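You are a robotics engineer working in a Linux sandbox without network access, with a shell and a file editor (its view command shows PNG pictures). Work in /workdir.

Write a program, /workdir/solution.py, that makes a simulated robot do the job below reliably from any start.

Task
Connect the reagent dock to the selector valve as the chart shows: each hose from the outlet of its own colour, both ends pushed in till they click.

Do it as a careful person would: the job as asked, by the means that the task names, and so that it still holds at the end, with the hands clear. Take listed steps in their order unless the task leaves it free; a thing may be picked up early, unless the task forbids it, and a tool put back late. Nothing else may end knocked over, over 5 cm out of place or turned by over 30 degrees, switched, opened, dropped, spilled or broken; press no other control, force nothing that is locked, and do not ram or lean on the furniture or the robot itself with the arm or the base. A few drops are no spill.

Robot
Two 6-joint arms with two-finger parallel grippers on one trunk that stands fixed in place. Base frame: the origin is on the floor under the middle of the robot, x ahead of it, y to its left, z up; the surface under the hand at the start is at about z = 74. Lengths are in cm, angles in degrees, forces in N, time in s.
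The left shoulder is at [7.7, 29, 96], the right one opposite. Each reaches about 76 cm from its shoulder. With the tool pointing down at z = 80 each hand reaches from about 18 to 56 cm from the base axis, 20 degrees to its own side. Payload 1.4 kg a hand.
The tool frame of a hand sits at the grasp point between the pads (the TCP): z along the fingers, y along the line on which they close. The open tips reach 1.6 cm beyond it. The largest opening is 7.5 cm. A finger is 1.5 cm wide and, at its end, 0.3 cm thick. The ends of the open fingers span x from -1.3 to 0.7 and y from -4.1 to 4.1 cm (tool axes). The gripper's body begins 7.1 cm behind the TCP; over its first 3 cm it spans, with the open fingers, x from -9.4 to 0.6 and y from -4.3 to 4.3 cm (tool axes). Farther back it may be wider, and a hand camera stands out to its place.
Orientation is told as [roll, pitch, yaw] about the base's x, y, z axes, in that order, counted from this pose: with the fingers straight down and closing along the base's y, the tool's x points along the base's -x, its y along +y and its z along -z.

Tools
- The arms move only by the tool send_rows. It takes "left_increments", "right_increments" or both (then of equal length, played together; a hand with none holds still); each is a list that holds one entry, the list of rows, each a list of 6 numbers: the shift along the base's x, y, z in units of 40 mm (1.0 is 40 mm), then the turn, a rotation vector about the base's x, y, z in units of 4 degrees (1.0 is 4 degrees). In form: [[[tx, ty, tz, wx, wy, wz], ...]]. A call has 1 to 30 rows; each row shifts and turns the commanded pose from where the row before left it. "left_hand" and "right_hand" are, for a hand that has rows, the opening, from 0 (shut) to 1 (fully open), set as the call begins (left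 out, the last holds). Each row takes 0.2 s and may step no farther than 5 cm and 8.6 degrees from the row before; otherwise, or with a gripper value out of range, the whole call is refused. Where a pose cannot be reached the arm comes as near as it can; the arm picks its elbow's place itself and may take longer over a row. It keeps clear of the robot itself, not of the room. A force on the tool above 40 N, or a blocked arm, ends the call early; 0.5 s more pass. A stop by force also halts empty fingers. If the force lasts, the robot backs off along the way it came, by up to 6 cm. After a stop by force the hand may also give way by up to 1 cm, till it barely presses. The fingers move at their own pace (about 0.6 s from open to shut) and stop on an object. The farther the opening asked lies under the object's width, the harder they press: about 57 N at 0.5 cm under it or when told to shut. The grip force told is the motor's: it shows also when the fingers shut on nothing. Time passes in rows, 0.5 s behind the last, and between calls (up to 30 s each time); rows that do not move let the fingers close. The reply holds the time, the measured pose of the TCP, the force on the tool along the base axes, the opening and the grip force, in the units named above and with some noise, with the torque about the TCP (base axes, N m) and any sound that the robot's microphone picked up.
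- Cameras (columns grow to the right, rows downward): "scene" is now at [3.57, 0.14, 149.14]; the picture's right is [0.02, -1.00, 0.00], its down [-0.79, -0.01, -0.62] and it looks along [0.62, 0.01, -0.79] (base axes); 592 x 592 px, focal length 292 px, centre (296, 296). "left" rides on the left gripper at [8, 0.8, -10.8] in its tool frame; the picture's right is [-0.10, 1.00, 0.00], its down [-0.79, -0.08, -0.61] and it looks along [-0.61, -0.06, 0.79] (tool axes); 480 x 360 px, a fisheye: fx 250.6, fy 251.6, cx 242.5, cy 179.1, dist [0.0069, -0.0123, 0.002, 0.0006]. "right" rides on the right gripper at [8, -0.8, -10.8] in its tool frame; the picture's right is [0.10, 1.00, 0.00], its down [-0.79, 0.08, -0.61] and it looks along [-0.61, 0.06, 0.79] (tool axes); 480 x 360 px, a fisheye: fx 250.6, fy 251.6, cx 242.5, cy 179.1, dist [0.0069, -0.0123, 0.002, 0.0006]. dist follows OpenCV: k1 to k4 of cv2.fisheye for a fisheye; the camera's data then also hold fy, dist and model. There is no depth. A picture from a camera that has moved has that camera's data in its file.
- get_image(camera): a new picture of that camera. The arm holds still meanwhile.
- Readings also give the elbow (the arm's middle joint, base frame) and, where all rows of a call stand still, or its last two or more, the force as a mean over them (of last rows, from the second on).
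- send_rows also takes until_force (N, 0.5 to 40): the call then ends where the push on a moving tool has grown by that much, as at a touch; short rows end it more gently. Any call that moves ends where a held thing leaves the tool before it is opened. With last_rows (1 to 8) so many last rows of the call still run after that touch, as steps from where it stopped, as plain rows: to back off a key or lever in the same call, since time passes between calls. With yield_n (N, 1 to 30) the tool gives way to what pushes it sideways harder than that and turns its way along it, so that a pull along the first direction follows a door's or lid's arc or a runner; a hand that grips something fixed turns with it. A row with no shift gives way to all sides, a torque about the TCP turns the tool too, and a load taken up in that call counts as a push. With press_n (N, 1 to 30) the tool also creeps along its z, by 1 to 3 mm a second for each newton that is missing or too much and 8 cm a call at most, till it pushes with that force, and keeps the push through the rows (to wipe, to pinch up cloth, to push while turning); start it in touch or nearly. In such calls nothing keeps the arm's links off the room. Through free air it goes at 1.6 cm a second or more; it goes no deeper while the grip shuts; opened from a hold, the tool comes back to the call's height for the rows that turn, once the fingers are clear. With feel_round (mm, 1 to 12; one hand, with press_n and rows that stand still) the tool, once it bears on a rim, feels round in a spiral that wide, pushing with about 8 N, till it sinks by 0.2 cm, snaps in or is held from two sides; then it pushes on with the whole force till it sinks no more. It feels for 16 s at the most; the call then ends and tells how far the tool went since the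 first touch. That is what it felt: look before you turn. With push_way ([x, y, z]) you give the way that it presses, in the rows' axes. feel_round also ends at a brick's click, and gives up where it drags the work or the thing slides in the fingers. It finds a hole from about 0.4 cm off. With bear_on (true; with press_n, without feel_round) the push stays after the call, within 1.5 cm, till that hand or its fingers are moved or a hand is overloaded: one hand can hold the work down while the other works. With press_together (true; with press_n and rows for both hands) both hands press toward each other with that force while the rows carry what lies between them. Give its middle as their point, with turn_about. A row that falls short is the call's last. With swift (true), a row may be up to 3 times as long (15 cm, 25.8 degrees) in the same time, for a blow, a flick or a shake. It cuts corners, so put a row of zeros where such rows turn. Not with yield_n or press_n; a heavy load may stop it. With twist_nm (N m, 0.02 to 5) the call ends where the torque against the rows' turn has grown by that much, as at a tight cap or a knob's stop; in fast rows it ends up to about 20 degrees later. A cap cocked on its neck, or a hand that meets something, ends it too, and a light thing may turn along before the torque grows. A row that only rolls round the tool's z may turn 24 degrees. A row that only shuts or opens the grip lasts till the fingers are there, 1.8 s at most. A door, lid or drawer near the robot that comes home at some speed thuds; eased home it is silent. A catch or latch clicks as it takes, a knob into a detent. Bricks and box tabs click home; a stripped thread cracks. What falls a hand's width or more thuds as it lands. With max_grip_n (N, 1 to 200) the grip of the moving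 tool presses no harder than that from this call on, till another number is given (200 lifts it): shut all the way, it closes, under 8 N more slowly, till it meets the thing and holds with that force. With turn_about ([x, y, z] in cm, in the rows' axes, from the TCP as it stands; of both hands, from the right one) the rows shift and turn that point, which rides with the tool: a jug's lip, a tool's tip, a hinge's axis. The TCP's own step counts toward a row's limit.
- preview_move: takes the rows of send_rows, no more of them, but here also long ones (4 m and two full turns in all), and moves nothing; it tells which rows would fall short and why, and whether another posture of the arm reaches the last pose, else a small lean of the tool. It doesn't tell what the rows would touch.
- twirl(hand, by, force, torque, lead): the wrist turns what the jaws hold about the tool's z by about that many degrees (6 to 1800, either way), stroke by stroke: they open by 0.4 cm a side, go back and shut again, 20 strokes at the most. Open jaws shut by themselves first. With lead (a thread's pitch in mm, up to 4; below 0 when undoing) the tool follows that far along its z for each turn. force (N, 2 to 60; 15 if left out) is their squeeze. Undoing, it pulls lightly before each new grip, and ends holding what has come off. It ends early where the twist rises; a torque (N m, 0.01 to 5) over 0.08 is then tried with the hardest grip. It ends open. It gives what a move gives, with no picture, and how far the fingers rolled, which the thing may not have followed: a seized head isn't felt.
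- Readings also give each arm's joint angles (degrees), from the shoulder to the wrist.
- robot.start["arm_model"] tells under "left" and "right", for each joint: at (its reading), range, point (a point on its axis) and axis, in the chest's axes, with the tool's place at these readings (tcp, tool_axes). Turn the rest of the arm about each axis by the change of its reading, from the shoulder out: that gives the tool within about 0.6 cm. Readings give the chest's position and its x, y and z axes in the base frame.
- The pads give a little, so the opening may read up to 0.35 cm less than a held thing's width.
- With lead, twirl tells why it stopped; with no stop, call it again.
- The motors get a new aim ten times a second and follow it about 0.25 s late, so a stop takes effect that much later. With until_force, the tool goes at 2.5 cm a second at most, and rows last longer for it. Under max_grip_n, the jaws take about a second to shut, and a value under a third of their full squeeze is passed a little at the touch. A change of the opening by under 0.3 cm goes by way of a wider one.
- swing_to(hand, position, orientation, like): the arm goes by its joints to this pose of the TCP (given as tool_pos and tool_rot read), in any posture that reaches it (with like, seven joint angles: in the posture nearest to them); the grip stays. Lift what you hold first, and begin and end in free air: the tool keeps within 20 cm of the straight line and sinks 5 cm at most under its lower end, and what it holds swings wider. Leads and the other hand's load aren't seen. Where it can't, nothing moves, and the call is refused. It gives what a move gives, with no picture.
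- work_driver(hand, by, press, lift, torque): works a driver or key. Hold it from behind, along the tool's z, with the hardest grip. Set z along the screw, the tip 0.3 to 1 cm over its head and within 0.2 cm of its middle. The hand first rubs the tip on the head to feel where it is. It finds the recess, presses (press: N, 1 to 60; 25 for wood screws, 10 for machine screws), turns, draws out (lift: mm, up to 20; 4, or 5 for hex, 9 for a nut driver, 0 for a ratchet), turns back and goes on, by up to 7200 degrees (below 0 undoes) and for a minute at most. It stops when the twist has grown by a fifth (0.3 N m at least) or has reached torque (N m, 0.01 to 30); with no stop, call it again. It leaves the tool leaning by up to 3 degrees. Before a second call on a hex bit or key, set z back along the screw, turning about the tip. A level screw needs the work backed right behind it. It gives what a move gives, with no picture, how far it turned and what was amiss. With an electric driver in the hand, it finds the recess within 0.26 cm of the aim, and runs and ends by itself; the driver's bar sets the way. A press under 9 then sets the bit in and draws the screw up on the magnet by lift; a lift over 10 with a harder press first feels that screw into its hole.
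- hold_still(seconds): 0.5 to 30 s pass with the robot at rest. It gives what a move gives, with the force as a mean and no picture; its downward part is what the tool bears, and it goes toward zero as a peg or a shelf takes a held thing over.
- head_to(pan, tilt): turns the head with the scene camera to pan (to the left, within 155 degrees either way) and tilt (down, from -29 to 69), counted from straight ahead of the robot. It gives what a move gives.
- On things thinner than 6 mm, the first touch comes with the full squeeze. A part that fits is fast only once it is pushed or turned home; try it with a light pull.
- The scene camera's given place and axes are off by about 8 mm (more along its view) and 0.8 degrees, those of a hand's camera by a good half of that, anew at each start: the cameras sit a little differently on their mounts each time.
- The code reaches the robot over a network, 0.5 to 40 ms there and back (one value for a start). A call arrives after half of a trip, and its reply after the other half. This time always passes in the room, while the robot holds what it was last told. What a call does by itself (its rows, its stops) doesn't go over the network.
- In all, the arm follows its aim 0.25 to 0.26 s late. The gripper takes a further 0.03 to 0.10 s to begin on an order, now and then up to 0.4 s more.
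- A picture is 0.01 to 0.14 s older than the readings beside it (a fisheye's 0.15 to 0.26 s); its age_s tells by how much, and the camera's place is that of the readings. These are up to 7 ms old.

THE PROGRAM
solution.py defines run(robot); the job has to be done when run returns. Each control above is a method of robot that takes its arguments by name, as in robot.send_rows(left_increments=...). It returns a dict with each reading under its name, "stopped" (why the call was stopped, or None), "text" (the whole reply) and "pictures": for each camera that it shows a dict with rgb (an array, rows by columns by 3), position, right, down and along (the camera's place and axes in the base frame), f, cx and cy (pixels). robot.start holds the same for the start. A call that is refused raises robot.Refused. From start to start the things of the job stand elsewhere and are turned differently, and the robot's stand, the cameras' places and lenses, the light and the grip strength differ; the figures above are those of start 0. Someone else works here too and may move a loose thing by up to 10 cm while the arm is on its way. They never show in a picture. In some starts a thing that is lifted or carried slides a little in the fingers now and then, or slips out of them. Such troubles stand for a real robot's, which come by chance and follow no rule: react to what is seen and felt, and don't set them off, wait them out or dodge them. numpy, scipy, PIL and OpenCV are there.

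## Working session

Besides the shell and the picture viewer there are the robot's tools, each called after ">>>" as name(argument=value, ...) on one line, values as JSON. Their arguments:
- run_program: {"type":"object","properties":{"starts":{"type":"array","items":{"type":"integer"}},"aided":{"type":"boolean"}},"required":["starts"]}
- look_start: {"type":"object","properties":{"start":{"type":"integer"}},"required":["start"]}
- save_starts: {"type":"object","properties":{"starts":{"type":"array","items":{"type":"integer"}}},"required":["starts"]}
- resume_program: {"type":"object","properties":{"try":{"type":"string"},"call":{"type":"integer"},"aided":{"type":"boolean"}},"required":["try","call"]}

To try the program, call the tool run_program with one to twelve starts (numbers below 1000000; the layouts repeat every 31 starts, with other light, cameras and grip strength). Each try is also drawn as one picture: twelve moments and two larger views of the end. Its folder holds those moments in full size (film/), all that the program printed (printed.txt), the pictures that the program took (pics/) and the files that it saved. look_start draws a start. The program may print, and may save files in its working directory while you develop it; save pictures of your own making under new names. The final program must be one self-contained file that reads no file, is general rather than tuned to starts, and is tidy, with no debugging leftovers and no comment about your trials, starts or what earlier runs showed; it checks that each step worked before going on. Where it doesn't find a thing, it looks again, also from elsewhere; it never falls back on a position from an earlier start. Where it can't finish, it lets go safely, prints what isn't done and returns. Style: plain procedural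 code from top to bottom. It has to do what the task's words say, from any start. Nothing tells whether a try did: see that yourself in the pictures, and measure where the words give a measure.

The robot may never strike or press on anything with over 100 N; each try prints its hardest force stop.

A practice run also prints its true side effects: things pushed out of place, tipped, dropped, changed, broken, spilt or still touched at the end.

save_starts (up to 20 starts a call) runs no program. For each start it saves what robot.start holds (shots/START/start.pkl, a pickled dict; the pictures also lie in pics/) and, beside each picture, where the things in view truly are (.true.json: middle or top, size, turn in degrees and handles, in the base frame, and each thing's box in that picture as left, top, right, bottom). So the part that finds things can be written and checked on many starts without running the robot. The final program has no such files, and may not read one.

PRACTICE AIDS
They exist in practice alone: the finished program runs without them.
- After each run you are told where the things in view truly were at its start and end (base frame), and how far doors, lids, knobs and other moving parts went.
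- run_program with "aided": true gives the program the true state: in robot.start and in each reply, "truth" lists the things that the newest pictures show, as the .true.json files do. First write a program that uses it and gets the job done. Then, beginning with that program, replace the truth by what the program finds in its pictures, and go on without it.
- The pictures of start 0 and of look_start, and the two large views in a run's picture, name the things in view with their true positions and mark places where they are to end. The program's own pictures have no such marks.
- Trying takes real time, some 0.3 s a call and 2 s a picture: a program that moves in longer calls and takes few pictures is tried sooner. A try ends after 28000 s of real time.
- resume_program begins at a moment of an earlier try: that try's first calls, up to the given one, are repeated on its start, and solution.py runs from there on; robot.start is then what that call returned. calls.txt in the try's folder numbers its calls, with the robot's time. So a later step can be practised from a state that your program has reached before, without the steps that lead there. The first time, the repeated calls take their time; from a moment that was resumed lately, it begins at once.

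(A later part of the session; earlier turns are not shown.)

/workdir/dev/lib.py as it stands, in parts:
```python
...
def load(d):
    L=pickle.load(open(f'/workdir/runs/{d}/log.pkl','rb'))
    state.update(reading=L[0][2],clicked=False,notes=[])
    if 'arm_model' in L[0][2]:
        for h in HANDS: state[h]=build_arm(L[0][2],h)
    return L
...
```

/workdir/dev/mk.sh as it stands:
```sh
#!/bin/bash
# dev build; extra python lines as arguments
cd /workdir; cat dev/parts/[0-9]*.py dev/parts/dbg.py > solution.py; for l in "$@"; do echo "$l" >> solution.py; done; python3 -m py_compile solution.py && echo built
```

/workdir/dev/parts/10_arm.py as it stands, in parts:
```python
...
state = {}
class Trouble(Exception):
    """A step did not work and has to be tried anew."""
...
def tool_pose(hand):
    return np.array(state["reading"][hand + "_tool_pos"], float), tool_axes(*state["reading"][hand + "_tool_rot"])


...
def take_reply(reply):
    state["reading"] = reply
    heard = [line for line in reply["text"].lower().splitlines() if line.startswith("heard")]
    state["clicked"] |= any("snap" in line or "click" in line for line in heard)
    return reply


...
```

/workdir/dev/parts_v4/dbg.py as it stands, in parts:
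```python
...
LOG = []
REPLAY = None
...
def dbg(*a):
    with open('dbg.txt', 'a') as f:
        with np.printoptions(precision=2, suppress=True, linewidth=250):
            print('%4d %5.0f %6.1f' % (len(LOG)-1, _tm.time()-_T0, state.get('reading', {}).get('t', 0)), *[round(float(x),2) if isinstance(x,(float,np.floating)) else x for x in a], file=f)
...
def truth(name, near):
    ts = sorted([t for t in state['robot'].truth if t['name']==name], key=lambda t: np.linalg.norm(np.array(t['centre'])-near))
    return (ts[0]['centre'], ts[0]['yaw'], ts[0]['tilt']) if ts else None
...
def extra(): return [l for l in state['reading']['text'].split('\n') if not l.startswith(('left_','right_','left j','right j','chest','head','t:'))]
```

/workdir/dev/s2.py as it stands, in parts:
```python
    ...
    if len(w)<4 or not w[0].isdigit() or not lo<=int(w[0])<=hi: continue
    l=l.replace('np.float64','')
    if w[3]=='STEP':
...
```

>>> run_program(starts=[55,57,86,88,84,58,47,37,43,52,35,61], aided=true)

```text
start 55: the program ran to its end; ended at 984 s after 805 calls; force stops 0; side effects: none; picture: runs/046_start55/film.png
truly, at the start (base frame, cm): blue hose middle [39.0, 26.8, 74.3]; blue coupling middle [43.4, 53.7, 74.7], turned -8.0 degrees; blue coupling middle [36.1, -0.1, 74.7], turned -3.0 degrees; green hose middle [38.7, 5.5, 74.3]; green coupling middle [42.7, 32.5, 74.7], turned -7.0 degrees; green coupling middle [35.1, -21.4, 74.6], turned -6.0 degrees; red hose middle [33.9, 14.6, 74.7]; red coupling middle [32.7, 41.7, 74.6], turned 2.0 degrees; red coupling middle [41.1, -11.0, 74.6], turned 29.0 degrees; purple hose middle [47.7, 10.6, 74.3]; purple coupling middle [48.1, 37.8, 74.7], turned 0.0 degrees; purple coupling middle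 [47.8, -16.7, 74.6], turned 0.0 degrees; orange hose middle [35.4, 7.3, 74.3]; orange coupling middle [29.9, 33.5, 74.6], turned 25.0 degrees; orange coupling middle [40.7, -19.3, 74.6], turned 4.0 degrees; reagent dock middle [58.4, 29.2, 77.3], turned -94.0 degrees
truly, at the end (base frame, cm): blue hose middle [56.6, 25.0, 84.1]; blue coupling middle [54.9, 39.9, 81.4], turned -115.0 degrees; blue coupling middle [57.1, 5.9, 81.4], turned -169.0 degrees; green hose middle [60.1, 16.5, 88.3]; green coupling middle [54.5, 34.7, 81.4], turned -158.0 degrees; green coupling middle [54.7, -2.1, 81.4], turned 143.0 degrees; red hose middle [52.3, 17.2, 80.6]; red coupling middle [54.2, 29.5, 81.4], turned 63.0 degrees; red coupling middle [58.3, 10.0, 81.4], turned -75.0 degrees; purple hose middle [55.8, 8.3, 83.3]; purple coupling middle [53.8, 24.3, 81.4], turned 155.0 degrees; purple coupling middle [53.5, -6.1, 81.4], turned -165.0 degrees; orange hose middle [56.0, 8.3, 84.0]; orange coupling middle [53.4, 19.1, 81.4], turned 111.0 degrees; orange coupling middle [55.9, 1.9, 81.4], turned -83.0 degrees; head block middle [35.0, 67.6, 74.7], turned -90.0 degrees

start 57: the program ran to its end; ended at 659 s after 504 calls; force stops 0; side effects: none; picture: runs/046_start57/film.png
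truly, at the start (base frame, cm): blue hose middle [37.3, 7.3, 74.4]; blue coupling middle [37.0, 34.5, 74.7], turned 1.0 degrees; blue coupling middle [43.3, -18.5, 75.1], turned 30.0 degrees; green hose middle [43.5, 3.0, 74.2]; green coupling middle [43.8, 30.3, 74.7], turned 1.0 degrees; green coupling middle [43.8, -24.2, 74.7], turned 7.0 degrees; red hose middle [31.4, 3.8, 74.3]; red coupling middle [32.6, 31.1, 74.7], turned -1.0 degrees; red coupling middle [30.6, -23.4, 74.6], turned -2.0 degrees; purple hose middle [41.5, -3.8, 74.3]; purple coupling middle [47.1, 21.8, 74.7], turned 13.0 degrees; purple coupling middle [35.1, -29.8, 74.6], turned -4.0 degrees; orange hose middle [41.8, -7.3, 74.4]; orange coupling middle [40.8, 20.0, 74.7], turned 1.0 degrees; orange coupling middle [43.8, -34.4, 74.6], turned 4.0 degrees; reagent dock middle [58.5, 21.4, 77.3], turned -92.0 degrees
truly, at the end (base frame, cm): blue hose middle [55.6, 12.4, 83.9]; blue coupling middle [54.6, 31.9, 81.4], turned 108.0 degrees; blue coupling middle [54.4, -5.6, 81.4], turned -157.0 degrees; green hose middle [57.2, 7.8, 88.2]; green coupling middle [54.4, 26.7, 81.4], turned -163.0 degrees; green coupling middle [53.9, -14.0, 81.4], turned -160.0 degrees; red hose middle [53.3, 13.6, 83.0]; red coupling middle [54.3, 21.5, 81.4], turned -162.0 degrees; red coupling middle [54.6, -1.4, 81.4], turned -161.0 degrees; purple hose middle [56.8, 1.2, 85.0]; purple coupling middle [54.1, 16.4, 81.4], turned -163.0 degrees; purple coupling middle [53.7, -18.1, 81.4], turned -159.0 degrees; orange hose middle [53.2, -0.4, 81.8]; orange coupling middle [53.9, 11.2, 81.4], turned 111.0 degrees; orange coupling middle [54.2, -9.8, 81.4], turned -160.0 degrees; head block middle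 [35.0, 57.6, 74.7], turned -90.0 degrees

start 86: the program ran to its end; ended at 1266 s after 1041 calls; force stops 0; side effects: none; picture: runs/046_start86/film.png
truly, at the start (base frame, cm): blue hose middle [39.0, 26.8, 74.3]; blue coupling middle [43.4, 53.7, 74.7], turned -8.0 degrees; blue coupling middle [36.1, -0.1, 74.7], turned -3.0 degrees; green hose middle [38.7, 5.5, 74.3]; green coupling middle [42.7, 32.5, 74.7], turned -7.0 degrees; green coupling middle [35.1, -21.4, 74.6], turned -6.0 degrees; red hose middle [33.9, 14.6, 74.7]; red coupling middle [32.7, 41.7, 74.6], turned 2.0 degrees; red coupling middle [41.1, -11.0, 74.6], turned 29.0 degrees; purple hose middle [47.7, 10.6, 74.3]; purple coupling middle [48.1, 37.8, 74.7], turned 0.0 degrees; purple coupling middle [47.8, -16.7, 74.6], turned 0.0 degrees; orange hose middle [35.4, 7.3, 74.3]; orange coupling middle [29.9, 33.5, 74.6], turned 25.0 degrees; orange coupling middle [40.7, -19.3, 74.6], turned 4.0 degrees; reagent dock middle [58.4, 29.2, 77.3], turned -94.0 degrees
truly, at the end (base frame, cm): blue hose middle [56.9, 24.1, 84.1]; blue coupling middle [54.9, 39.9, 81.4], turned -115.0 degrees; blue coupling middle [57.6, 5.6, 81.4], turned -169.0 degrees; green hose middle [55.2, 16.1, 87.5]; green coupling middle [54.4, 34.7, 81.4], turned -163.0 degrees; green coupling middle [55.2, -2.5, 81.4], turned -172.0 degrees; red hose middle [57.1, 14.7, 83.3]; red coupling middle [54.2, 29.5, 81.4], turned 65.0 degrees; red coupling middle [58.8, 9.6, 81.4], turned -82.0 degrees; purple hose middle [55.8, 8.3, 83.4]; purple coupling middle [53.8, 24.3, 81.4], turned 156.0 degrees; purple coupling middle [54.1, -6.5, 81.4], turned -172.0 degrees; orange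 hose middle [61.7, 9.1, 84.0]; orange coupling middle [53.4, 19.1, 81.4], turned -160.0 degrees; orange coupling middle [56.5, 1.5, 81.4], turned 143.0 degrees; head block middle [35.0, 67.6, 74.7], turned -90.0 degrees
Trying again: the fingers do not get down round the blue coupling
Trying again: the fingers do not get down round the orange coupling
Trying again: the fingers do not get down round the orange coupling
Trying again: the orange coupling sits badly in the fingers
Trying again: the fingers do not get down round the orange coupling
Trying again: the orange coupling sits badly in the fingers
Trying again: the orange coupling sits badly in the fingers
Trying again: the fingers did not get the orange coupling

start 88: the program ran to its end; ended at 659 s after 513 calls; force stops 0; side effects: none; picture: runs/046_start88/film.png
truly, at the start (base frame, cm): blue hose middle [37.3, 7.3, 74.4]; blue coupling middle [37.0, 34.5, 74.7], turned 1.0 degrees; blue coupling middle [43.3, -18.5, 75.1], turned 30.0 degrees; green hose middle [43.5, 3.0, 74.2]; green coupling middle [43.8, 30.3, 74.7], turned 1.0 degrees; green coupling middle [43.8, -24.2, 74.7], turned 7.0 degrees; red hose middle [31.4, 3.8, 74.3]; red coupling middle [32.6, 31.1, 74.7], turned -1.0 degrees; red coupling middle [30.6, -23.4, 74.6], turned -2.0 degrees; purple hose middle [41.5, -3.8, 74.3]; purple coupling middle [47.1, 21.8, 74.7], turned 13.0 degrees; purple coupling middle [35.1, -29.8, 74.6], turned -4.0 degrees; orange hose middle [41.8, -7.3, 74.4]; orange coupling middle [40.8, 20.0, 74.7], turned 1.0 degrees; orange coupling middle [43.8, -34.4, 74.6], turned 4.0 degrees; selector valve middle [65.6, -10.3, 78.2], turned -93.0 degrees
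truly, at the end (base frame, cm): blue hose middle [56.1, 12.3, 84.3]; blue coupling middle [54.6, 31.9, 81.4], turned -158.0 degrees; blue coupling middle [54.4, -5.6, 81.4], turned 115.0 degrees; green hose middle [57.8, 7.5, 88.9]; green coupling middle [54.4, 26.7, 81.4], turned -155.0 degrees; green coupling middle [53.9, -14.0, 81.4], turned -161.0 degrees; red hose middle [51.7, 13.0, 81.1]; red coupling middle [54.3, 21.5, 81.4], turned -158.0 degrees; red coupling middle [54.6, -1.4, 81.4], turned -161.0 degrees; purple hose middle [60.5, -0.4, 88.5]; purple coupling middle [54.1, 16.3, 81.4], turned -163.0 degrees; purple coupling middle [53.7, -18.2, 81.4], turned -159.0 degrees; orange hose middle [59.2, -0.6, 85.0]; orange coupling middle [53.9, 11.2, 81.4], turned 158.0 degrees; orange coupling middle [54.2, -9.8, 81.4], turned -162.0 degrees; head block middle [35.0, 57.6, 74.7], turned -90.0 degrees

start 84: the program ran to its end; ended at 681 s after 510 calls; force stops 0; side effects: none; picture: runs/046_start84/film.png
truly, at the start (base frame, cm): blue hose middle [37.1, 20.4, 74.4]; blue coupling middle [34.9, 46.4, 74.7], turned -11.0 degrees; blue coupling middle [43.2, -5.6, 74.6], turned 0.0 degrees; green hose middle [39.1, 3.0, 74.3]; green coupling middle [40.8, 29.4, 74.7], turned -18.0 degrees; green coupling middle [40.4, -23.8, 74.6], turned -3.0 degrees; red hose middle [33.8, 17.8, 74.3]; red coupling middle [39.5, 44.2, 74.7], turned -3.0 degrees; red coupling middle [28.6, -8.9, 74.6], turned -11.0 degrees; purple hose middle [43.6, -0.1, 74.3]; purple coupling middle [42.4, 27.2, 74.7], turned 2.0 degrees; purple coupling middle [45.5, -27.2, 74.6], turned 4.0 degrees; orange hose middle [39.5, 19.6, 74.4]; orange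 coupling middle [44.8, 46.4, 74.7], turned -10.0 degrees; orange coupling middle [34.9, -7.1, 74.6], turned -3.0 degrees; reagent dock middle [53.5, 24.2, 77.3], turned -86.0 degrees
truly, at the end (base frame, cm): blue hose middle [49.2, 16.9, 83.5]; blue coupling middle [48.5, 34.2, 81.4], turned 163.0 degrees; blue coupling middle [51.6, -0.9, 81.4], turned 162.0 degrees; green hose middle [54.8, 11.1, 88.3]; green coupling middle [48.9, 29.1, 81.4], turned -152.0 degrees; green coupling middle [51.0, -9.3, 81.4], turned -163.0 degrees; red hose middle [49.9, 9.3, 82.8]; red coupling middle [49.2, 23.9, 81.4], turned 162.0 degrees; red coupling middle [51.9, 3.3, 81.4], turned -156.0 degrees; purple hose middle [49.7, 2.3, 82.4]; purple coupling middle [49.7, 18.7, 81.4], turned 159.0 degrees; purple coupling middle [50.7, -13.5, 81.4], turned 155.0 degrees; orange hose middle [51.9, 6.0, 81.2]; orange coupling middle [50.0, 13.5, 81.4], turned -151.0 degrees; orange coupling middle [51.3, -5.1, 81.4], turned -159.0 degrees; head block middle [30.0, 62.6, 74.7], turned -90.0 degrees

start 58: the program ran to its end; ended at 738 s after 584 calls; force stops 0; side effects: none; picture: runs/046_start58/film.png
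truly, at the start (base frame, cm): blue hose middle [29.0, 1.1, 74.3]; blue coupling middle [28.4, 28.4, 74.7], turned 3.0 degrees; blue coupling middle [30.0, -26.1, 74.6], turned 2.0 degrees; green hose middle [43.7, 3.0, 74.3]; green coupling middle [43.6, 30.2, 74.7], turned 5.0 degrees; green coupling middle [43.8, -24.3, 74.6], turned 0.0 degrees; red hose middle [34.0, 13.9, 74.3]; red coupling middle [34.4, 41.2, 74.7], turned 1.0 degrees; red coupling middle [34.0, -13.4, 74.6], turned 0.0 degrees; purple hose middle [40.7, -6.6, 74.3]; purple coupling middle [46.4, 19.9, 74.7], turned -6.0 degrees; purple coupling middle [35.6, -33.3, 74.6], turned -13.0 degrees; orange hose middle [41.0, 16.5, 74.3]; orange coupling middle [46.0, 43.1, 74.7], turned -4.0 degrees; orange coupling middle [41.5, -9.5, 74.7], turned 21.0 degrees; reagent dock middle [58.4, 17.7, 77.3], turned -88.0 degrees
truly, at the end (base frame, cm): blue hose middle [54.4, 13.8, 85.8]; blue coupling middle [53.7, 27.9, 81.4], turned -155.0 degrees; blue coupling middle [53.2, -6.0, 81.4], turned -158.0 degrees; green hose middle [57.0, 6.1, 84.3]; green coupling middle [54.0, 22.7, 81.4], turned -154.0 degrees; green coupling middle [52.9, -14.4, 81.4], turned -158.0 degrees; red hose middle [54.1, 1.6, 84.3]; red coupling middle [54.2, 17.5, 81.4], turned 159.0 degrees; red coupling middle [53.4, -1.8, 81.4], turned -158.0 degrees; purple hose middle [61.1, -2.5, 86.9]; purple coupling middle [54.4, 12.3, 81.4], turned -155.0 degrees; purple coupling middle [52.8, -18.6, 81.4], turned -157.0 degrees; orange hose middle [57.1, 0.6, 84.7]; orange coupling middle [54.6, 7.1, 81.4], turned 161.0 degrees; orange coupling middle [53.1, -10.3, 81.4], turned -112.0 degrees; head block middle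 [35.0, 57.6, 74.7], turned -90.0 degrees

start 47: the program ran to its end; ended at 628 s after 464 calls; force stops 0; side effects: none; picture: runs/046_start47/film.png
truly, at the start (base frame, cm): blue hose middle [24.4, 0.8, 74.4]; blue coupling middle [24.3, 27.2, 74.7], turned -13.0 degrees; blue coupling middle [27.4, -25.9, 74.6], turned -3.0 degrees; green hose middle [41.3, 1.2, 74.4]; green coupling middle [38.7, 27.9, 74.7], turned -1.0 degrees; green coupling middle [47.2, -25.2, 74.6], turned 8.0 degrees; red hose middle [25.7, 14.4, 74.3]; red coupling middle [29.9, 41.3, 74.7], turned -7.0 degrees; red coupling middle [22.9, -12.3, 74.6], turned 4.0 degrees; purple hose middle [41.1, 14.7, 74.3]; purple coupling middle [39.6, 40.8, 74.7], turned 10.0 degrees; purple coupling middle [29.0, -5.1, 74.7], turned -76.0 degrees; orange hose middle [34.3, 7.5, 74.3]; orange coupling middle [35.5, 34.8, 74.7], turned 0.0 degrees; orange coupling middle [33.7, -19.7, 74.6], turned -2.0 degrees; reagent dock middle [52.4, 26.5, 77.3], turned -92.0 degrees
truly, at the end (base frame, cm): blue hose middle [49.5, 19.8, 84.1]; blue coupling middle [48.6, 37.1, 81.4], turned -162.0 degrees; blue coupling middle [52.0, 0.3, 81.4], turned -157.0 degrees; green hose middle [55.9, 11.9, 85.6]; green coupling middle [48.4, 31.9, 81.4], turned 156.0 degrees; green coupling middle [52.0, -8.1, 81.4], turned -142.0 degrees; red hose middle [51.0, 19.4, 84.8]; red coupling middle [48.2, 26.7, 81.4], turned -160.0 degrees; red coupling middle [52.0, 4.5, 81.4], turned -157.0 degrees; purple hose middle [55.6, 6.4, 86.1]; purple coupling middle [48.0, 21.5, 81.4], turned 149.0 degrees; purple coupling middle [52.0, -12.3, 81.4], turned -157.0 degrees; orange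 hose middle [51.1, 2.6, 83.1]; orange coupling middle [47.7, 16.3, 81.4], turned 155.0 degrees; orange coupling middle [52.0, -3.9, 81.4], turned -158.0 degrees; head block middle [30.0, 62.6, 74.7], turned -90.0 degrees
Trying again: the orange coupling does not lie as it seemed to

start 37: the program ran to its end; ended at 739 s after 554 calls; force stops 0; side effects: none; picture: runs/046_start37/film.png
truly, at the start (base frame, cm): blue hose middle [31.7, 12.0, 74.3]; blue coupling middle [32.0, 39.3, 74.7], turned 1.0 degrees; blue coupling middle [32.0, -15.3, 74.6], turned 0.0 degrees; green hose middle [40.9, 0.1, 74.3]; green coupling middle [36.8, 27.0, 74.7], turned 10.0 degrees; green coupling middle [45.6, -26.7, 74.6], turned 3.0 degrees; red hose middle [28.1, 4.3, 74.3]; red coupling middle [25.0, 31.4, 74.7], turned 8.0 degrees; red coupling middle [31.7, -22.7, 74.6], turned 7.0 degrees; purple hose middle [41.6, 9.7, 74.3]; purple coupling middle [41.3, 36.8, 74.7], turned 10.0 degrees; purple coupling middle [41.2, -17.5, 74.6], turned 2.0 degrees; orange hose middle [35.1, 11.0, 74.3]; orange coupling middle [35.4, 38.3, 74.7], turned 1.0 degrees; orange coupling middle [35.4, -16.3, 74.6], turned 0.0 degrees; reagent dock middle [52.9, 24.4, 77.3], turned -96.0 degrees
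truly, at the end (base frame, cm): blue hose middle [48.8, 18.3, 85.2]; blue coupling middle [49.8, 35.2, 81.4], turned -162.0 degrees; blue coupling middle [47.3, -0.8, 81.4], turned -157.0 degrees; green hose middle [53.2, 11.1, 87.9]; green coupling middle [49.3, 30.1, 81.4], turned -162.0 degrees; green coupling middle [47.3, -9.2, 81.4], turned -157.0 degrees; red hose middle [47.0, 16.4, 83.4]; red coupling middle [48.7, 24.9, 81.4], turned 155.0 degrees; red coupling middle [47.3, 3.4, 81.4], turned -157.0 degrees; purple hose middle [46.2, 3.8, 80.9]; purple coupling middle [48.1, 19.7, 81.4], turned -163.0 degrees; purple coupling middle [47.3, -13.4, 81.3], turned -147.0 degrees; orange hose middle [46.9, 4.9, 80.8]; orange coupling middle [47.6, 14.6, 81.4], turned 157.0 degrees; orange coupling middle [47.3, -5.0, 81.4], turned -111.0 degrees; head block middle [30.0, 62.6, 74.7], turned -90.0 degrees

start 43: the program ran to its end; ended at 682 s after 527 calls; force stops 0; side effects: none; picture: runs/046_start43/film.png
truly, at the start (base frame, cm): blue hose middle [30.3, -3.4, 74.3]; blue coupling middle [31.7, 23.9, 74.7], turned -2.0 degrees; blue coupling middle [29.4, -30.6, 74.6], turned -2.0 degrees; green hose middle [47.6, -1.6, 74.3]; green coupling middle [44.8, 25.4, 74.7], turned 8.0 degrees; green coupling middle [51.2, -28.5, 74.6], turned 5.0 degrees; red hose middle [35.6, 13.1, 74.3]; red coupling middle [40.4, 39.9, 74.7], turned -9.0 degrees; red coupling middle [31.3, -13.8, 74.6], turned -10.0 degrees; purple hose middle [47.4, -0.3, 74.3]; purple coupling middle [48.5, 27.0, 74.7], turned 0.0 degrees; purple coupling middle [46.8, -27.5, 74.6], turned 2.0 degrees; orange hose middle [36.5, 0.0, 74.3]; orange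 coupling middle [39.3, 27.1, 74.7], turned -5.0 degrees; orange coupling middle [34.1, -27.1, 74.6], turned -5.0 degrees; head block middle [35.0, 57.6, 74.7], turned -90.0 degrees
truly, at the end (base frame, cm): blue hose middle [54.1, 14.1, 84.9]; blue coupling middle [54.9, 29.9, 81.4], turned -161.0 degrees; blue coupling middle [54.4, -5.2, 81.4], turned -160.0 degrees; green hose middle [60.2, 6.4, 86.5]; green coupling middle [54.7, 24.7, 81.4], turned -158.0 degrees; green coupling middle [54.3, -13.6, 81.4], turned -159.0 degrees; red hose middle [51.8, 7.5, 81.2]; red coupling middle [54.4, 19.5, 81.4], turned 158.0 degrees; red coupling middle [54.4, -0.9, 81.6], turned -159.0 degrees; purple hose middle [54.1, -2.3, 83.6]; purple coupling middle [54.2, 14.3, 81.4], turned 157.0 degrees; purple coupling middle [54.3, -17.8, 81.4], turned 166.0 degrees; orange hose middle [53.3, -4.7, 82.2]; orange coupling middle [54.0, 9.1, 81.4], turned 160.0 degrees; orange coupling middle [54.4, -9.4, 81.4], turned -159.0 degrees; head block middle [35.0, 57.6, 74.7], turned -90.0 degrees

start 52: the program ran to its end; ended at 725 s after 586 calls; force stops 0; side effects: none; picture: runs/046_start52/film.png
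truly, at the start (base frame, cm): blue hose middle [30.3, 16.7, 74.3]; blue coupling middle [30.0, 43.8, 74.7], turned 2.0 degrees; blue coupling middle [32.3, -10.4, 74.7], turned 3.0 degrees; green hose middle [42.2, 18.8, 74.3]; green coupling middle [48.2, 45.4, 74.7], turned -14.0 degrees; green coupling middle [36.8, -7.8, 74.6], turned -6.0 degrees; red hose middle [32.5, -2.7, 74.4]; red coupling middle [28.0, 23.7, 74.7], turned -4.0 degrees; red coupling middle [36.8, -29.2, 74.6], turned -1.0 degrees; purple hose middle [41.2, 15.1, 74.3]; purple coupling middle [41.2, 41.5, 74.6], turned 166.0 degrees; purple coupling middle [40.8, -11.1, 74.7], turned 158.0 degrees; orange hose middle [32.2, 4.8, 74.3]; orange coupling middle [34.8, 31.6, 74.7], turned 7.0 degrees; orange coupling middle [27.5, -21.6, 74.6], turned -1.0 degrees; reagent dock middle [52.3, 23.6, 77.3], turned -88.0 degrees
truly, at the end (base frame, cm): blue hose middle [47.6, 18.6, 82.8]; blue coupling middle [51.5, 34.1, 81.4], turned -164.0 degrees; blue coupling middle [48.5, -0.1, 81.4], turned -163.0 degrees; green hose middle [54.9, 9.4, 88.1]; green coupling middle [50.9, 29.0, 81.4], turned 153.0 degrees; green coupling middle [47.8, -8.5, 81.4], turned 155.0 degrees; red hose middle [49.2, 12.0, 80.4]; red coupling middle [50.2, 23.8, 81.4], turned 58.0 degrees; red coupling middle [48.8, 4.1, 81.4], turned -164.0 degrees; purple hose middle [55.4, 4.0, 86.3]; purple coupling middle [49.5, 18.7, 81.4], turned -166.0 degrees; purple coupling middle [47.4, -12.7, 81.4], turned -166.0 degrees; orange hose middle [47.0, -0.3, 82.3]; orange coupling middle [48.9, 13.5, 81.4], turned 152.0 degrees; orange coupling middle [48.1, -4.3, 81.4], turned -166.0 degrees; head block middle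 [30.0, 62.6, 74.7], turned -90.0 degrees

start 35: the program ran to its end; ended at 567 s after 421 calls; force stops 0; side effects: none; picture: runs/046_start35/film.png
truly, at the start (base frame, cm): blue hose middle [30.0, 22.2, 74.3]; blue coupling middle [29.3, 49.5, 74.7], turned 3.0 degrees; blue coupling middle [31.1, -5.0, 74.6], turned 2.0 degrees; green hose middle [40.3, 8.4, 74.5]; green coupling middle [33.3, 33.1, 74.8], turned -148.0 degrees; green coupling middle [42.0, -18.7, 74.7], turned -175.0 degrees; red hose middle [25.8, 10.2, 74.3]; red coupling middle [24.4, 37.4, 74.7], turned 5.0 degrees; red coupling middle [27.7, -17.0, 74.6], turned 4.0 degrees; purple hose middle [40.0, 18.9, 74.3]; purple coupling middle [38.2, 45.9, 74.6], turned -172.0 degrees; purple coupling middle [39.4, -8.1, 74.7], turned -175.0 degrees; orange hose middle [33.7, 14.4, 74.3]; orange coupling middle [34.5, 41.7, 74.7], turned 0.0 degrees; orange coupling middle [33.5, -12.8, 74.6], turned -1.0 degrees; reagent dock middle [52.7, 29.8, 77.3], turned -86.0 degrees
truly, at the end (base frame, cm): blue hose middle [50.1, 25.9, 84.4]; blue coupling middle [47.7, 39.8, 81.4], turned -151.0 degrees; blue coupling middle [49.2, 5.9, 81.4], turned -162.0 degrees; green hose middle [47.4, 16.8, 82.0]; green coupling middle [48.1, 34.6, 81.4], turned -129.0 degrees; green coupling middle [48.4, -2.5, 81.4], turned 173.0 degrees; red hose middle [47.4, 25.0, 83.1]; red coupling middle [48.4, 29.5, 81.4], turned -153.0 degrees; red coupling middle [49.5, 10.1, 81.4], turned -162.0 degrees; purple hose middle [53.4, 11.3, 84.7]; purple coupling middle [48.8, 24.3, 81.4], turned 164.0 degrees; purple coupling middle [48.1, -6.6, 81.4], turned -118.0 degrees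; orange hose middle [46.9, 7.0, 81.4]; orange coupling middle [49.1, 19.1, 81.4], turned 163.0 degrees; orange coupling middle [48.8, 1.7, 81.4], turned -165.0 degrees; reagent dock middle [52.7, 29.8, 77.3], turned -86.0 degrees

start 61: the program ran to its end; ended at 729 s after 552 calls; force stops 0; side effects: none; picture: runs/046_start61/film.png
truly, at the start (base frame, cm): blue hose middle [40.8, 5.0, 74.4]; blue coupling middle [35.5, 30.9, 74.7], turned 2.0 degrees; blue coupling middle [48.5, -20.6, 74.6], turned 6.0 degrees; green hose middle [44.7, 7.6, 74.4]; green coupling middle [44.2, 34.7, 74.6], turned -178.0 degrees; green coupling middle [41.7, -19.3, 74.7], turned 177.0 degrees; red hose middle [31.6, 13.3, 74.3]; red coupling middle [29.1, 40.5, 74.7], turned 7.0 degrees; red coupling middle [34.6, -13.7, 74.6], turned 6.0 degrees; purple hose middle [46.9, 20.1, 74.3]; purple coupling middle [47.3, 47.4, 74.7], turned 0.0 degrees; purple coupling middle [47.2, -7.1, 74.6], turned 2.0 degrees; orange hose middle [40.5, 18.6, 74.3]; orange coupling middle [38.1, 45.5, 74.7], turned 10.0 degrees; orange coupling middle [40.2, -8.0, 74.6], turned 9.0 degrees; reagent dock middle [58.3, 30.3, 77.3], turned -88.0 degrees
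truly, at the end (base frame, cm): blue hose middle [52.7, 21.7, 80.4]; blue coupling middle [53.7, 40.5, 81.4], turned 67.0 degrees; blue coupling middle [54.5, 3.6, 81.4], turned -153.0 degrees; green hose middle [57.8, 16.2, 88.8]; green coupling middle [53.9, 35.3, 81.4], turned -112.0 degrees; green coupling middle [54.0, -4.8, 81.4], turned 155.0 degrees; red hose middle [52.9, 23.3, 82.2]; red coupling middle [54.0, 30.1, 81.4], turned -157.0 degrees; red coupling middle [54.7, 7.8, 81.4], turned -163.0 degrees; purple hose middle [60.5, 8.9, 86.5]; purple coupling middle [54.3, 24.9, 81.4], turned 146.0 degrees; purple coupling middle [53.7, -9.0, 81.4], turned -115.0 degrees; orange hose middle [62.9, 10.7, 84.7]; orange coupling middle [54.4, 19.7, 81.3], turned 158.0 degrees; orange coupling middle [54.2, -0.6, 81.4], turned -100.0 degrees
Trying again: the purple coupling sits badly in the fingers
Trying again: the blue coupling sits badly in the fingers
```

```bash
cd /workdir; cat dev/zs.py; python3 dev/zs.py 046; grep -E "STEP|push|ease|held" runs/046_start43/dbg.txt | sed -e "s/np.float64//g; s/'hand': //; s/'//g; s/array//g" | grep -A4 "STEP red" | cut -c1-220;  grep -E "STEP|TROUBLE| held " runs/046_start86/dbg.txt | sed -e "s/np.float64//g; s/'hand': //; s/'//g; s/array//g" | cut -c1-220
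```

```text
import pickle,numpy as np,glob,re,collections,sys
C=collections.Counter();F=collections.Counter()
for d in sorted(glob.glob('/workdir/runs/%s*'%sys.argv[1])):
    L=pickle.load(open(d+'/log.pkl','rb'))
    ev=[];p=0;f=0
    for l in open(d+'/dbg.txt'):
        w=l.split()
        if len(w)<5: continue
        if w[3]=='STEP': col=w[4]; f=0
        if w[3]=='ease': e=[float(x) for x in re.findall(r'-?\d+\.?\d*',l[l.index('(['):])]
        if w[3]=='push': p+=1
        if w[3]=='feel': p=0; f+=w[4]=='0.0'
        if w[3]=='plugged': ev.append((int(w[0]),col,e,p)); F[f//2]+=1
    for i,col,e,p in ev:
        zs=[(j,t['centre'][2],t['tilt']) for j,(n,k,r) in enumerate(L) if j>=i for t in r.get('truth',[]) if t['name']==col+' coupling' and np.hypot(*np.subtract(t['centre'],e[:3])[:2])<1.2 and t['centre'][2]>80]
        zs=np.array(zs); C[(p,e[2],zs[:,1].max(),zs[-1,1])]+=1
        if zs[:,1].max()>81.45: print(d[18:],i,col,p,e[2:],[tuple(map(float,z)) for a,z in zip(np.r_[0,zs[:-1,1]],zs) if a!=z[1]][:8])
for k in sorted(C): print(tuple(map(float,k)),C[k],end='; ')
print('feels',sorted(F.items()))
start43 440 red 1 [81.6, -159.0, 2.0] [(440.0, 81.6, 2.0)]
(1.0, 81.3, 81.3, 81.3) 2; (1.0, 81.3, 81.4, 81.4) 18; (1.0, 81.4, 81.4, 81.4) 99; (1.0, 81.6, 81.6, 81.6) 1; feels [(1, 92), (2, 5), (3, 18), (4, 1), (5, 2), (6, 1), (9, 1)]
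 310   732  415.0 STEP red dock [41.25 41.5  74.7 ] 80.56 {left, tilt: 27.0, flip: False, lean: 0.0, cost: (0.0)} plug  true ([40.4, 40.0, 74.7], -8.0, 89)
 325   748  433.3   held [0.24 0.17 0.77] ahead 0.58 below 0.57 nose [2.62 0.12 2.04] gap 1.19
 358   824  473.0     push [54.09 19.86 77.68] [-9.5, 1.9, 20.0] ([54.4, 19.5, 81.3], 158.0, 1) [heard: snap]
 359   825  473.9     ease [54.33 19.8  78.08] [-3.7, 0.2, 3.7] ([54.4, 19.5, 81.3], 158.0, 1)
 365   834  483.0 STEP red valve [33.25 -9.25 74.7 ] -106.89 {right, tilt: 27.0, flip: False, lean: 0.0, cost: (0.683058715136184)} plug  true ([31.4, -10.9, 74.6], -22.0, 90)
 392   871  513.1   held [ 0.31 -0.01  1.31] ahead 0.86 below 1.03 nose [2.72 0.01 2.53] gap 1.19
 439  1030  567.0     push [54.42 -1.05 78.13] [-8.1, -2.7, 19.0] ([54.5, -0.9, 81.5], -159.0, 1) []
 440  1033  568.0     ease [54.63 -1.09 78.6 ] [-0.9, -0.8, 1.1] ([54.5, -0.9, 81.6], -159.0, 2)
 446  1046  576.4 STEP blue valve [ 31.5  -29.25  74.7 ] -87.24 {right, tilt: 27.0, flip: False, lean: 0.0, cost: (0.0)} plug  true ([29.4, -30.6, 74.6], -2.0, 90)
  11    42    9.7 STEP purple dock [47.6 35.5 74.7] 87.26 {left, tilt: 0.0, flip: False, lean: -10.0, cost: 0.8333333333333334} shift (([44.6, 35.6, 74.7]), 80.61030768315317) true ([48.1, 37.8, 74.7], 0.0, 90)
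  36    97   49.2 STEP purple dock [44.6  35.75 74.7 ] 73.02 {left, tilt: 27.0, flip: False, lean: 0.0, cost: (0.0)} plug  true ([45.1, 37.9, 74.7], -14.0, 90)
  50   130   70.8   held [ 0.59 -0.02  1.03] ahead 0.99 below 0.65 nose [ 2.99 -0.07  2.26] gap 1.17
  75   219  104.1 STEP purple valve [ 47.6  -15.75  74.7 ] -78.11 {right, tilt: 27.0, flip: False, lean: 15.0, cost: (1.875)} plug  true ([47.8, -13.9, 74.6], 7.0, 90)
  89   252  124.4   held [-0.06  0.01  1.08] ahead 0.45 below 0.95 nose [2.31 0.04 2.36] gap 1.19
 144   369  189.0 STEP blue dock [43.1 51.5 74.7] 78.65 {left, tilt: 0.0, flip: True, lean: 0.0, cost: 0.0} shift (([44.6, 47.6, 74.7]), 85.61170853072605) true ([43.4, 53.7, 74.7], -8.0, 90)
 155   392  205.7 TROUBLE the fingers do not get down round the blue coupling
 160   404  212.8 STEP blue dock [43.1 51.5 74.7] 78.53 {left, tilt: 12.0, flip: True, lean: 0.0, cost: 0.6} shift (([44.6, 47.6, 74.7]), 85.45584466226654) true ([43.4, 53.7, 74.7], -8.0, 90)
 184   450  245.2 STEP blue dock [45.6 48.  74.7] 70.09 {left, tilt: 0.0, flip: True, lean: 0.0, cost: 0.0} shift (([41.6, 47.6, 74.7]), 85.37407708480946) true ([45.9, 50.1, 74.7], -16.0, 90)
 208   498  276.8 STEP blue valve [36.6 -3.5 74.7] -77.34 {right, tilt: 27.0, flip: False, lean: 0.0, cost: (0.6495978692483959)} plug  true ([36.7, -2.1, 74.7], 0.0, 88)
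 223   541  298.0   held [0.23 0.16 1.14] ahead 0.7 below 0.91 nose [ 2.63 -0.03  2.35] gap 1.19
 276   756  358.8 STEP blue dock [40.35 46.25 74.7 ] 112.1 {left, tilt: 27.0, flip: False, lean: 0.0, cost: (0.0)} plug  true ([40.7, 48.8, 74.6], -160.0, 90)
 289   776  377.0   held [ 0.44 -0.09  1.42] ahead 1.02 below 1.08 nose [ 2.85 -0.01  2.62] gap 1.22
 342   882  438.8 STEP red dock [32.85 39.25 74.7 ] 97.15 {left, tilt: 27.0, flip: False, lean: 0.0, cost: (0.0)} plug  true ([33.1, 41.4, 74.6], 11.0, 90)
 357   901  458.8   held [ 0.52 -0.09  0.83] ahead 0.84 below 0.5 nose [ 2.92 -0.07  2.07] gap 1.19
 383  1022  494.6 STEP red valve [40.85 -8.5  74.7 ] -75.29 {right, tilt: 27.0, flip: False, lean: 0.0, cost: (0.0)} plug  true ([41.2, -6.7, 74.6], 15.0, 90)
 398  1061  515.7   held [0.26 0.02 1.36] ahead 0.86 below 1.09 nose [2.66 0.09 2.61] gap 1.18
 426  1193  553.9 STEP orange dock [36.85 16.   74.7 ] -158.7 {left, tilt: 0.0, flip: False, lean: 0.0, cost: 0.0} shift (([33.6, 15.6, 74.7]), -161.24655834480538) true ([36.8, 17.7, 74.9], -102.0, 76)
 452  1253  585.6 STEP orange dock [34.1 15.5 74.7] -168.5 {left, tilt: 27.0, flip: False, lean: 0.0, cost: (0.0)} plug  true ([34.1, 17.3, 74.9], -108.0, 79)
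 490  1351  624.9 TROUBLE the fingers do not get down round the orange coupling
 495  1364  631.0 STEP orange dock [34.85 16.75 74.7 ] -173.27 {left, tilt: 27.0, flip: False, lean: 0.0, cost: (0.0)} plug  true ([34.7, 18.6, 74.9], -119.0, 76)
 533  1485  670.5 TROUBLE the fingers do not get down round the orange coupling
 538  1496  676.5 STEP orange dock [34.85 16.75 74.7 ] -175.31 {left, tilt: 27.0, flip: False, lean: 15.0, cost: (1.875)} plug  true ([34.9, 19.4, 74.9], -120.0, 77)
 553  1549  694.9   held [-0.62 -0.03  1.3 ] ahead 0.04 below 1.39 nose [ 1.78 -0.09  2.53] gap 1.23
 553  1549  694.9 TROUBLE the orange coupling sits badly in the fingers
 558  1569  701.3 STEP orange dock [35.1 18.  74.7] -176.2 {left, tilt: 27.0, flip: False, lean: 0.0, cost: (0.0)} plug  true ([35.0, 19.7, 74.9], -120.0, 77)
 596  1682  740.9 TROUBLE the fingers do not get down round the orange coupling
 601  1691  746.9 STEP orange dock [35.1 18.  74.7] -173.58 {left, tilt: 27.0, flip: False, lean: 15.0, cost: (1.875)} plug  true ([35.1, 20.1, 74.9], -117.0, 77)
 615  1743  763.8   held [-0.56 -0.04  1.19] ahead 0.04 below 1.26 nose [ 1.85 -0.08  2.41] gap 1.26
 615  1743  763.8 TROUBLE the orange coupling sits badly in the fingers
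 620  1761  770.2 STEP orange dock [35.1 18.  74.7] -176.55 {left, tilt: 27.0, flip: False, lean: 0.0, cost: (4.0)} plug  true ([35.0, 19.9, 74.9], -118.0, 78)
 659  1858  809.9   held [-0.48 -0.01  0.99] ahead 0.01 below 1.1 nose [ 1.93 -0.05  2.21] gap 1.19
 659  1858  809.9 TROUBLE the orange coupling sits badly in the fingers
 664  1870  816.4 STEP orange dock [35.1 18.  74.7] -173.35 {left, tilt: 0.0, flip: False, lean: 0.0, cost: 0.0} shift (([31.6, 27.6, 74.7]), 174.85846532991562) true ([35.4, 19.9, 74.9], -118.0, 76)
 690  1929  847.4 STEP orange dock [32.35 27.25 74.7 ] 150.26 {left, tilt: 27.0, flip: False, lean: 0.0, cost: (0.0)} plug  true ([32.5, 29.2, 74.6], -121.0, 90)
 704  1949  863.8   held [ 0.01 -0.1   1.08] ahead 0.51 below 0.95 nose [ 2.4  -0.07  2.33] gap 1.18
 734  2027  902.3 STEP orange valve [46.6  -0.75 74.7 ] -175.98 {left, tilt: -22.0, flip: False, lean: 0.0, cost: 1.1} shift (([36.6,  1.6, 74.7]), 177.02324223651888) true ([46.1, 1.1, 75.5], 130.0, 58)
 763  2075  938.0 STEP orange valve [37.6  2.  74.7] -176.05 {left, tilt: 27.0, flip: False, lean: 21.0, cost: (2.625)} plug  true ([37.5, 3.8, 75.0], 176.0, 73)
 775  2102  954.7 TROUBLE the fingers did not get the orange coupling
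 780  2112  961.5 STEP orange valve [37.6  2.  74.7] -179.53 {left, tilt: 0.0, flip: False, lean: 0.0, cost: 0.0} shift (([31.6, -6.4, 74.7]), -175.90832362711944) true ([37.4, 2.8, 74.9], -127.0, 75)
 806  2160  995.2 STEP orange valve [33.85 -6.   74.7 ] -154.16 {left, tilt: 27.0, flip: False, lean: 0.0, cost: (0.0)} plug  true ([33.7, -4.3, 74.6], 116.0, 90)
 844  2191 1034.8   held [-0.23  0.09  1.12] ahead 0.31 below 1.1 nose [2.16 0.07 2.36] gap 1.21
 935  2375 1137.8 STEP green valve [ 35.35 -22.5   74.7 ] -110.39 {right, tilt: 27.0, flip: False, lean: 0.0, cost: (0.0)} plug  true ([35.6, -20.8, 74.6], -24.0, 90)
 948  2388 1152.5   held [0.17 0.12 1.32] ahead 0.73 below 1.11 nose [ 2.57 -0.11  2.53] gap 1.19
1002  2480 1214.4 STEP green dock [41.35 29.25 74.7 ] 89.05 {left, tilt: 27.0, flip: False, lean: 0.0, cost: (0.0)} plug  true ([41.8, 31.4, 74.6], 178.0, 90)
1017  2495 1232.0   held [ 0.56 -0.07  0.73] ahead 0.83 below 0.4 nose [ 2.97 -0.06  1.96] gap 1.17
```

```bash
cd /workdir; python3 - <<'E'
import pickle
for d,a,b in (('046_start43',392,446),('045_start29',410,443),('045_start75',590,623)):
    L=pickle.load(open(f'runs/{d}/log.pkl','rb'))
    for i in range(a,min(b,len(L))):
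        h=[l for l in L[i][2].get('text','').split('\n') if l.startswith('heard')]
        if h: print(d,i,L[i][0],{k:v for k,v in L[i][1].items() if 'incr' not in k},h)
E
awk '$1>=425 && $1<=446' runs/046_start43/dbg.txt | cut -c1-170; awk '$1>=428 && $1<=437' runs/045_start29/dbg.txt | cut -c1-170;  awk '$1>=610 && $1<=617' runs/045_start75/dbg.txt | cut -c1-170; grep -h " push " runs/04[56]*/dbg.txt runs/037*/dbg.txt | python3 -c "
import sys,re,collections
C=collections.Counter()
for l in sys.stdin:
    m=re.search(r'\(\[(.*?)\]',l); C[(float(m.group(1).split(',')[2]), 'snap' in l)]+=1
print(sorted(C.items()))"
```

```text
046_start43 440 send_rows {'until_force': 0.5} ['heard: snap']
045_start29 436 send_rows {'press_n': 17.0, 'push_way': [0.0, 0.0, -1.0]} ['heard: snap']
045_start75 617 send_rows {'until_force': 0.5} ['heard: snap']
 425   978  551.6     feel 1.0 [ 0.15  0.23 -0.04] ([54.6, -0.3, 82.7], -159.0, 2) [ 0.3  -0.28] -0.01
 426   981  552.5     feel 1.2 [ 0.4   0.23 -0.03] ([54.8, -0.3, 82.7], -158.0, 2) [ 0.33 -0.42] -0.0
 427   984  553.5     feel 1.4 [0.58 0.23 0.01] ([55.1, -0.3, 82.7], -158.0, 2) [ 0.37 -0.56] 0.03
 428   987  554.4     feel 1.6 [ 0.73  0.22 -0.05] ([55.2, -0.3, 82.6], -158.0, 2) [ 0.44 -0.69] -0.02
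 431  1000  558.3     feel 0.0 [-0.75 -0.19 -0.05] ([53.8, -1.3, 82.6], -159.0, 2) [0.   0.12] 0.01
 432  1003  559.2     feel 0.0 [-0.76  0.02 -0.02] ([53.9, -1.3, 82.6], -159.0, 2) [0.01 0.1 ] -0.0
 433  1005  560.2     feel 0.2 [-0.51 -0.08 -0.03] ([54.0, -1.2, 82.6], -159.0, 2) [-0.02  0.15] -0.01
 434  1008  561.1     feel 0.4 [-0.37 -0.04 -0.06] ([54.1, -1.2, 82.6], -159.0, 2) [-0.    0.17] -0.06
 435  1011  562.0     feel 0.6 [-0.27  0.04 -0.05] ([54.2, -1.1, 82.6], -159.0, 2) [0.07 0.15] -0.03
 436  1014  563.0     feel 0.8 [-0.06  0.12 -0.14] ([54.4, -1.0, 82.5], -159.0, 2) [0.13 0.08] -0.17
 437  1017  563.9     feel 1.0 [ 0.05  0.14 -0.42] ([54.6, -0.9, 82.3], -158.0, 2) [ 0.25 -0.  ] -0.43
 439  1030  567.0     push [54.42 -1.05 78.13] [-8.1, -2.7, 19.0] ([54.5, -0.9, 81.5], -159.0, 1) []
 440  1033  568.0     ease [54.63 -1.09 78.6 ] [-0.9, -0.8, 1.1] ([54.5, -0.9, 81.6], -159.0, 2)
 440  1033  568.0   plugged [-0.1  -0.16] [-0.14 -0.06]
 446  1046  576.4   follow dock (array([0., 0., 0.]), np.float64(0.0), np.float32(0.98))
 446  1046  576.4   follow valve (array([-0.2,  0.2,  0. ]), np.float64(0.0), np.float32(0.51))
 446  1046  576.4 STEP blue valve [ 31.5  -29.25  74.7 ] -87.24 {'hand': 'right', 'tilt': 27.0, 'flip': False, 'lean': 0.0, 'cost': np.float64(0.0)} plug  true ([29.4, -3
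 428  1118  599.4     feel 0.0 [-0.92 -0.03 -0.25] ([53.5, 14.2, 82.7], -157.0, 3) [0.1  0.02]
 429  1120  600.4     feel 0.0 [-0.85  0.06 -0.26] ([53.5, 14.2, 82.7], -157.0, 3) [ 0.16 -0.02]
 430  1122  601.4     feel 0.2 [-0.61  0.01 -0.26] ([53.7, 14.2, 82.7], -157.0, 3) [ 0.2  -0.02]
 431  1124  602.3     feel 0.4 [-0.39 -0.01 -0.27] ([54.0, 14.2, 82.6], -157.0, 3) [ 0.23 -0.02]
 432  1127  603.2     feel 0.6 [-0.19 -0.03 -0.29] ([54.2, 14.2, 82.6], -157.0, 3) [ 0.25 -0.  ]
 433  1129  604.2     feel 0.8 [-0.01 -0.03 -0.3 ] ([54.4, 14.1, 82.6], -157.0, 3) [0.29 0.01]
 434  1131  605.2     feel 1.0 [ 0.24 -0.09 -0.6 ] ([54.6, 14.1, 82.3], -157.0, 4) [0.29 0.07]
 436  1139  608.3     push [54.68 14.23 77.49] [-9.5, 1.1, 20.5] ([54.6, 14.1, 81.5], -156.0, 2) ['heard: snap']
 437  1141  609.2     ease [54.97 14.14 77.82] [-3.0, 0.0, 3.0] ([54.6, 14.1, 81.5], -156.0, 2)
 437  1141  609.2   plugged [ 0.08 -0.19] [-0.11 -0.11]
 610  1393  813.2     feel 0.0 [-0.71  0.    0.04] ([49.0, 31.6, 82.7], 105.0, 1) [-0.03 -0.07]
 611  1395  814.2     feel 0.2 [-0.68 -0.   -0.  ] ([49.0, 31.6, 82.6], 105.0, 1) [ 0.04 -0.07]
 612  1400  815.1     feel 0.4 [-0.5   0.04 -0.01] ([49.2, 31.6, 82.6], 105.0, 1) [ 0.13 -0.1 ]
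 613  1404  816.0     feel 0.6 [-0.23  0.08 -0.01] ([49.5, 31.6, 82.6], 105.0, 1) [ 0.18 -0.15]
 614  1408  817.0     feel 0.8 [ 0.1   0.03 -0.28] ([49.8, 31.5, 82.4], 105.0, 2) [ 0.15 -0.17]
 616  1416  820.1     push [49.62 31.72 77.68] [-8.9, -0.4, 20.1] ([49.8, 31.5, 81.6], 105.0, 1) []
 617  1419  821.1     ease [49.93 31.63 77.94] [-2.6, -0.4, 0.0] ([49.7, 31.5, 81.5], 105.0, 1)
 617  1419  821.1   plugged [-0.28  0.1 ] [-0.36  0.08]
[((76.2, False), 1), ((81.3, False), 1), ((81.3, True), 83), ((81.4, False), 6), ((81.4, True), 268), ((81.5, False), 2), ((81.5, True), 2), ((81.6, False), 14), ((81.7, False), 6), ((81.8, False), 4), ((82.5, False), 1), ((82.6, False), 40), ((82.7, False), 4)]
```

```bash
cd /workdir; cat dev/x7.py; cat > dev/x8.py <<'E'
def let_go(hand, _old=let_go):
    if len(LOG) < REPLAY[1] + 1: return _old(hand)
    R = state['robot']; p = tool_pose(hand)[0]
    def show(n): dbg('TEST', n, tool_pose(hand)[0], state['reading'][hand + '_force'], truth(state['colour'] + ' coupling', p + [4, 0, -3]), extra())
    for f, way in ((8, 1), (14, 1), (17, -1), (23, -1), (28, -1), (8, 1), (14, 1)):
        take_reply(R.send_rows(**{hand + "_increments": [[[0.0] * 6] * 14]}, press_n=f, push_way=[0.0, 0.0, way])); show((f, way))
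    raise Trouble('end')
def recover(*a): raise Trouble('end')
E
dev/mk.sh "REPLAY=('runs/046_start43',440)" "$(cat dev/x8.py)"
```

```text
_c=connect_one
def connect_one():
    return len(LOG)<REPLAY[1]+STOP and _c()
built
```

>>> resume_program(try="046_start43", call=440, aided=true)

```text
start 43: the program ran to its end; ended at 621 s after 8 calls; force stops 0; side effects: line red hose b is still touched; picture: runs/047_start43/film.png
truly, at the start (base frame, cm): blue hose middle [30.3, -3.4, 74.3]; blue coupling middle [31.7, 23.9, 74.7], turned -2.0 degrees; blue coupling middle [29.4, -30.6, 74.6], turned -2.0 degrees; green hose middle [47.6, -1.6, 74.3]; green coupling middle [44.8, 25.4, 74.7], turned 8.0 degrees; green coupling middle [51.2, -28.5, 74.6], turned 5.0 degrees; red hose middle [35.6, 13.1, 74.3]; red coupling middle [40.4, 39.9, 74.7], turned -9.0 degrees; red coupling middle [31.3, -13.8, 74.6], turned -10.0 degrees; purple hose middle [47.4, -0.3, 74.3]; purple coupling middle [48.5, 27.0, 74.7], turned 0.0 degrees; purple coupling middle [46.8, -27.5, 74.6], turned 2.0 degrees; orange hose middle [36.5, 0.0, 74.3]; orange coupling middle [39.3, 27.1, 74.7], turned -5.0 degrees; orange coupling middle [34.1, -27.1, 74.6], turned -5.0 degrees; head block middle [35.0, 57.6, 74.7], turned -90.0 degrees
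truly, at the end (base frame, cm): blue hose middle [30.4, -3.4, 74.3]; blue coupling middle [31.8, 23.9, 74.7], turned -1.0 degrees; blue coupling middle [29.4, -30.6, 74.6], turned -2.0 degrees; green hose middle [59.5, 6.4, 88.4]; green coupling middle [54.6, 24.7, 81.4], turned -158.0 degrees; green coupling middle [54.3, -13.6, 81.4], turned -159.0 degrees; red hose middle [52.2, 7.2, 81.4]; red coupling middle [54.4, 19.5, 81.4], turned 158.0 degrees; red coupling middle [55.3, -1.2, 82.7], turned -159.0 degrees; purple hose middle [53.8, -2.0, 83.7]; purple coupling middle [54.2, 14.3, 81.4], turned 157.0 degrees; purple coupling middle [54.3, -17.8, 81.4], turned 166.0 degrees; orange hose middle [52.9, -4.8, 81.5]; orange coupling middle [54.0, 9.1, 81.4], turned 160.0 degrees; orange coupling middle [54.4, -9.4, 81.4], turned -159.0 degrees; selector valve middle [65.9, -9.5, 78.2], turned -91.0 degrees
Trying again: end
Giving up: end
Not done: the blue hose is not in the dock.
Not done: the blue hose is not in the valve.
```

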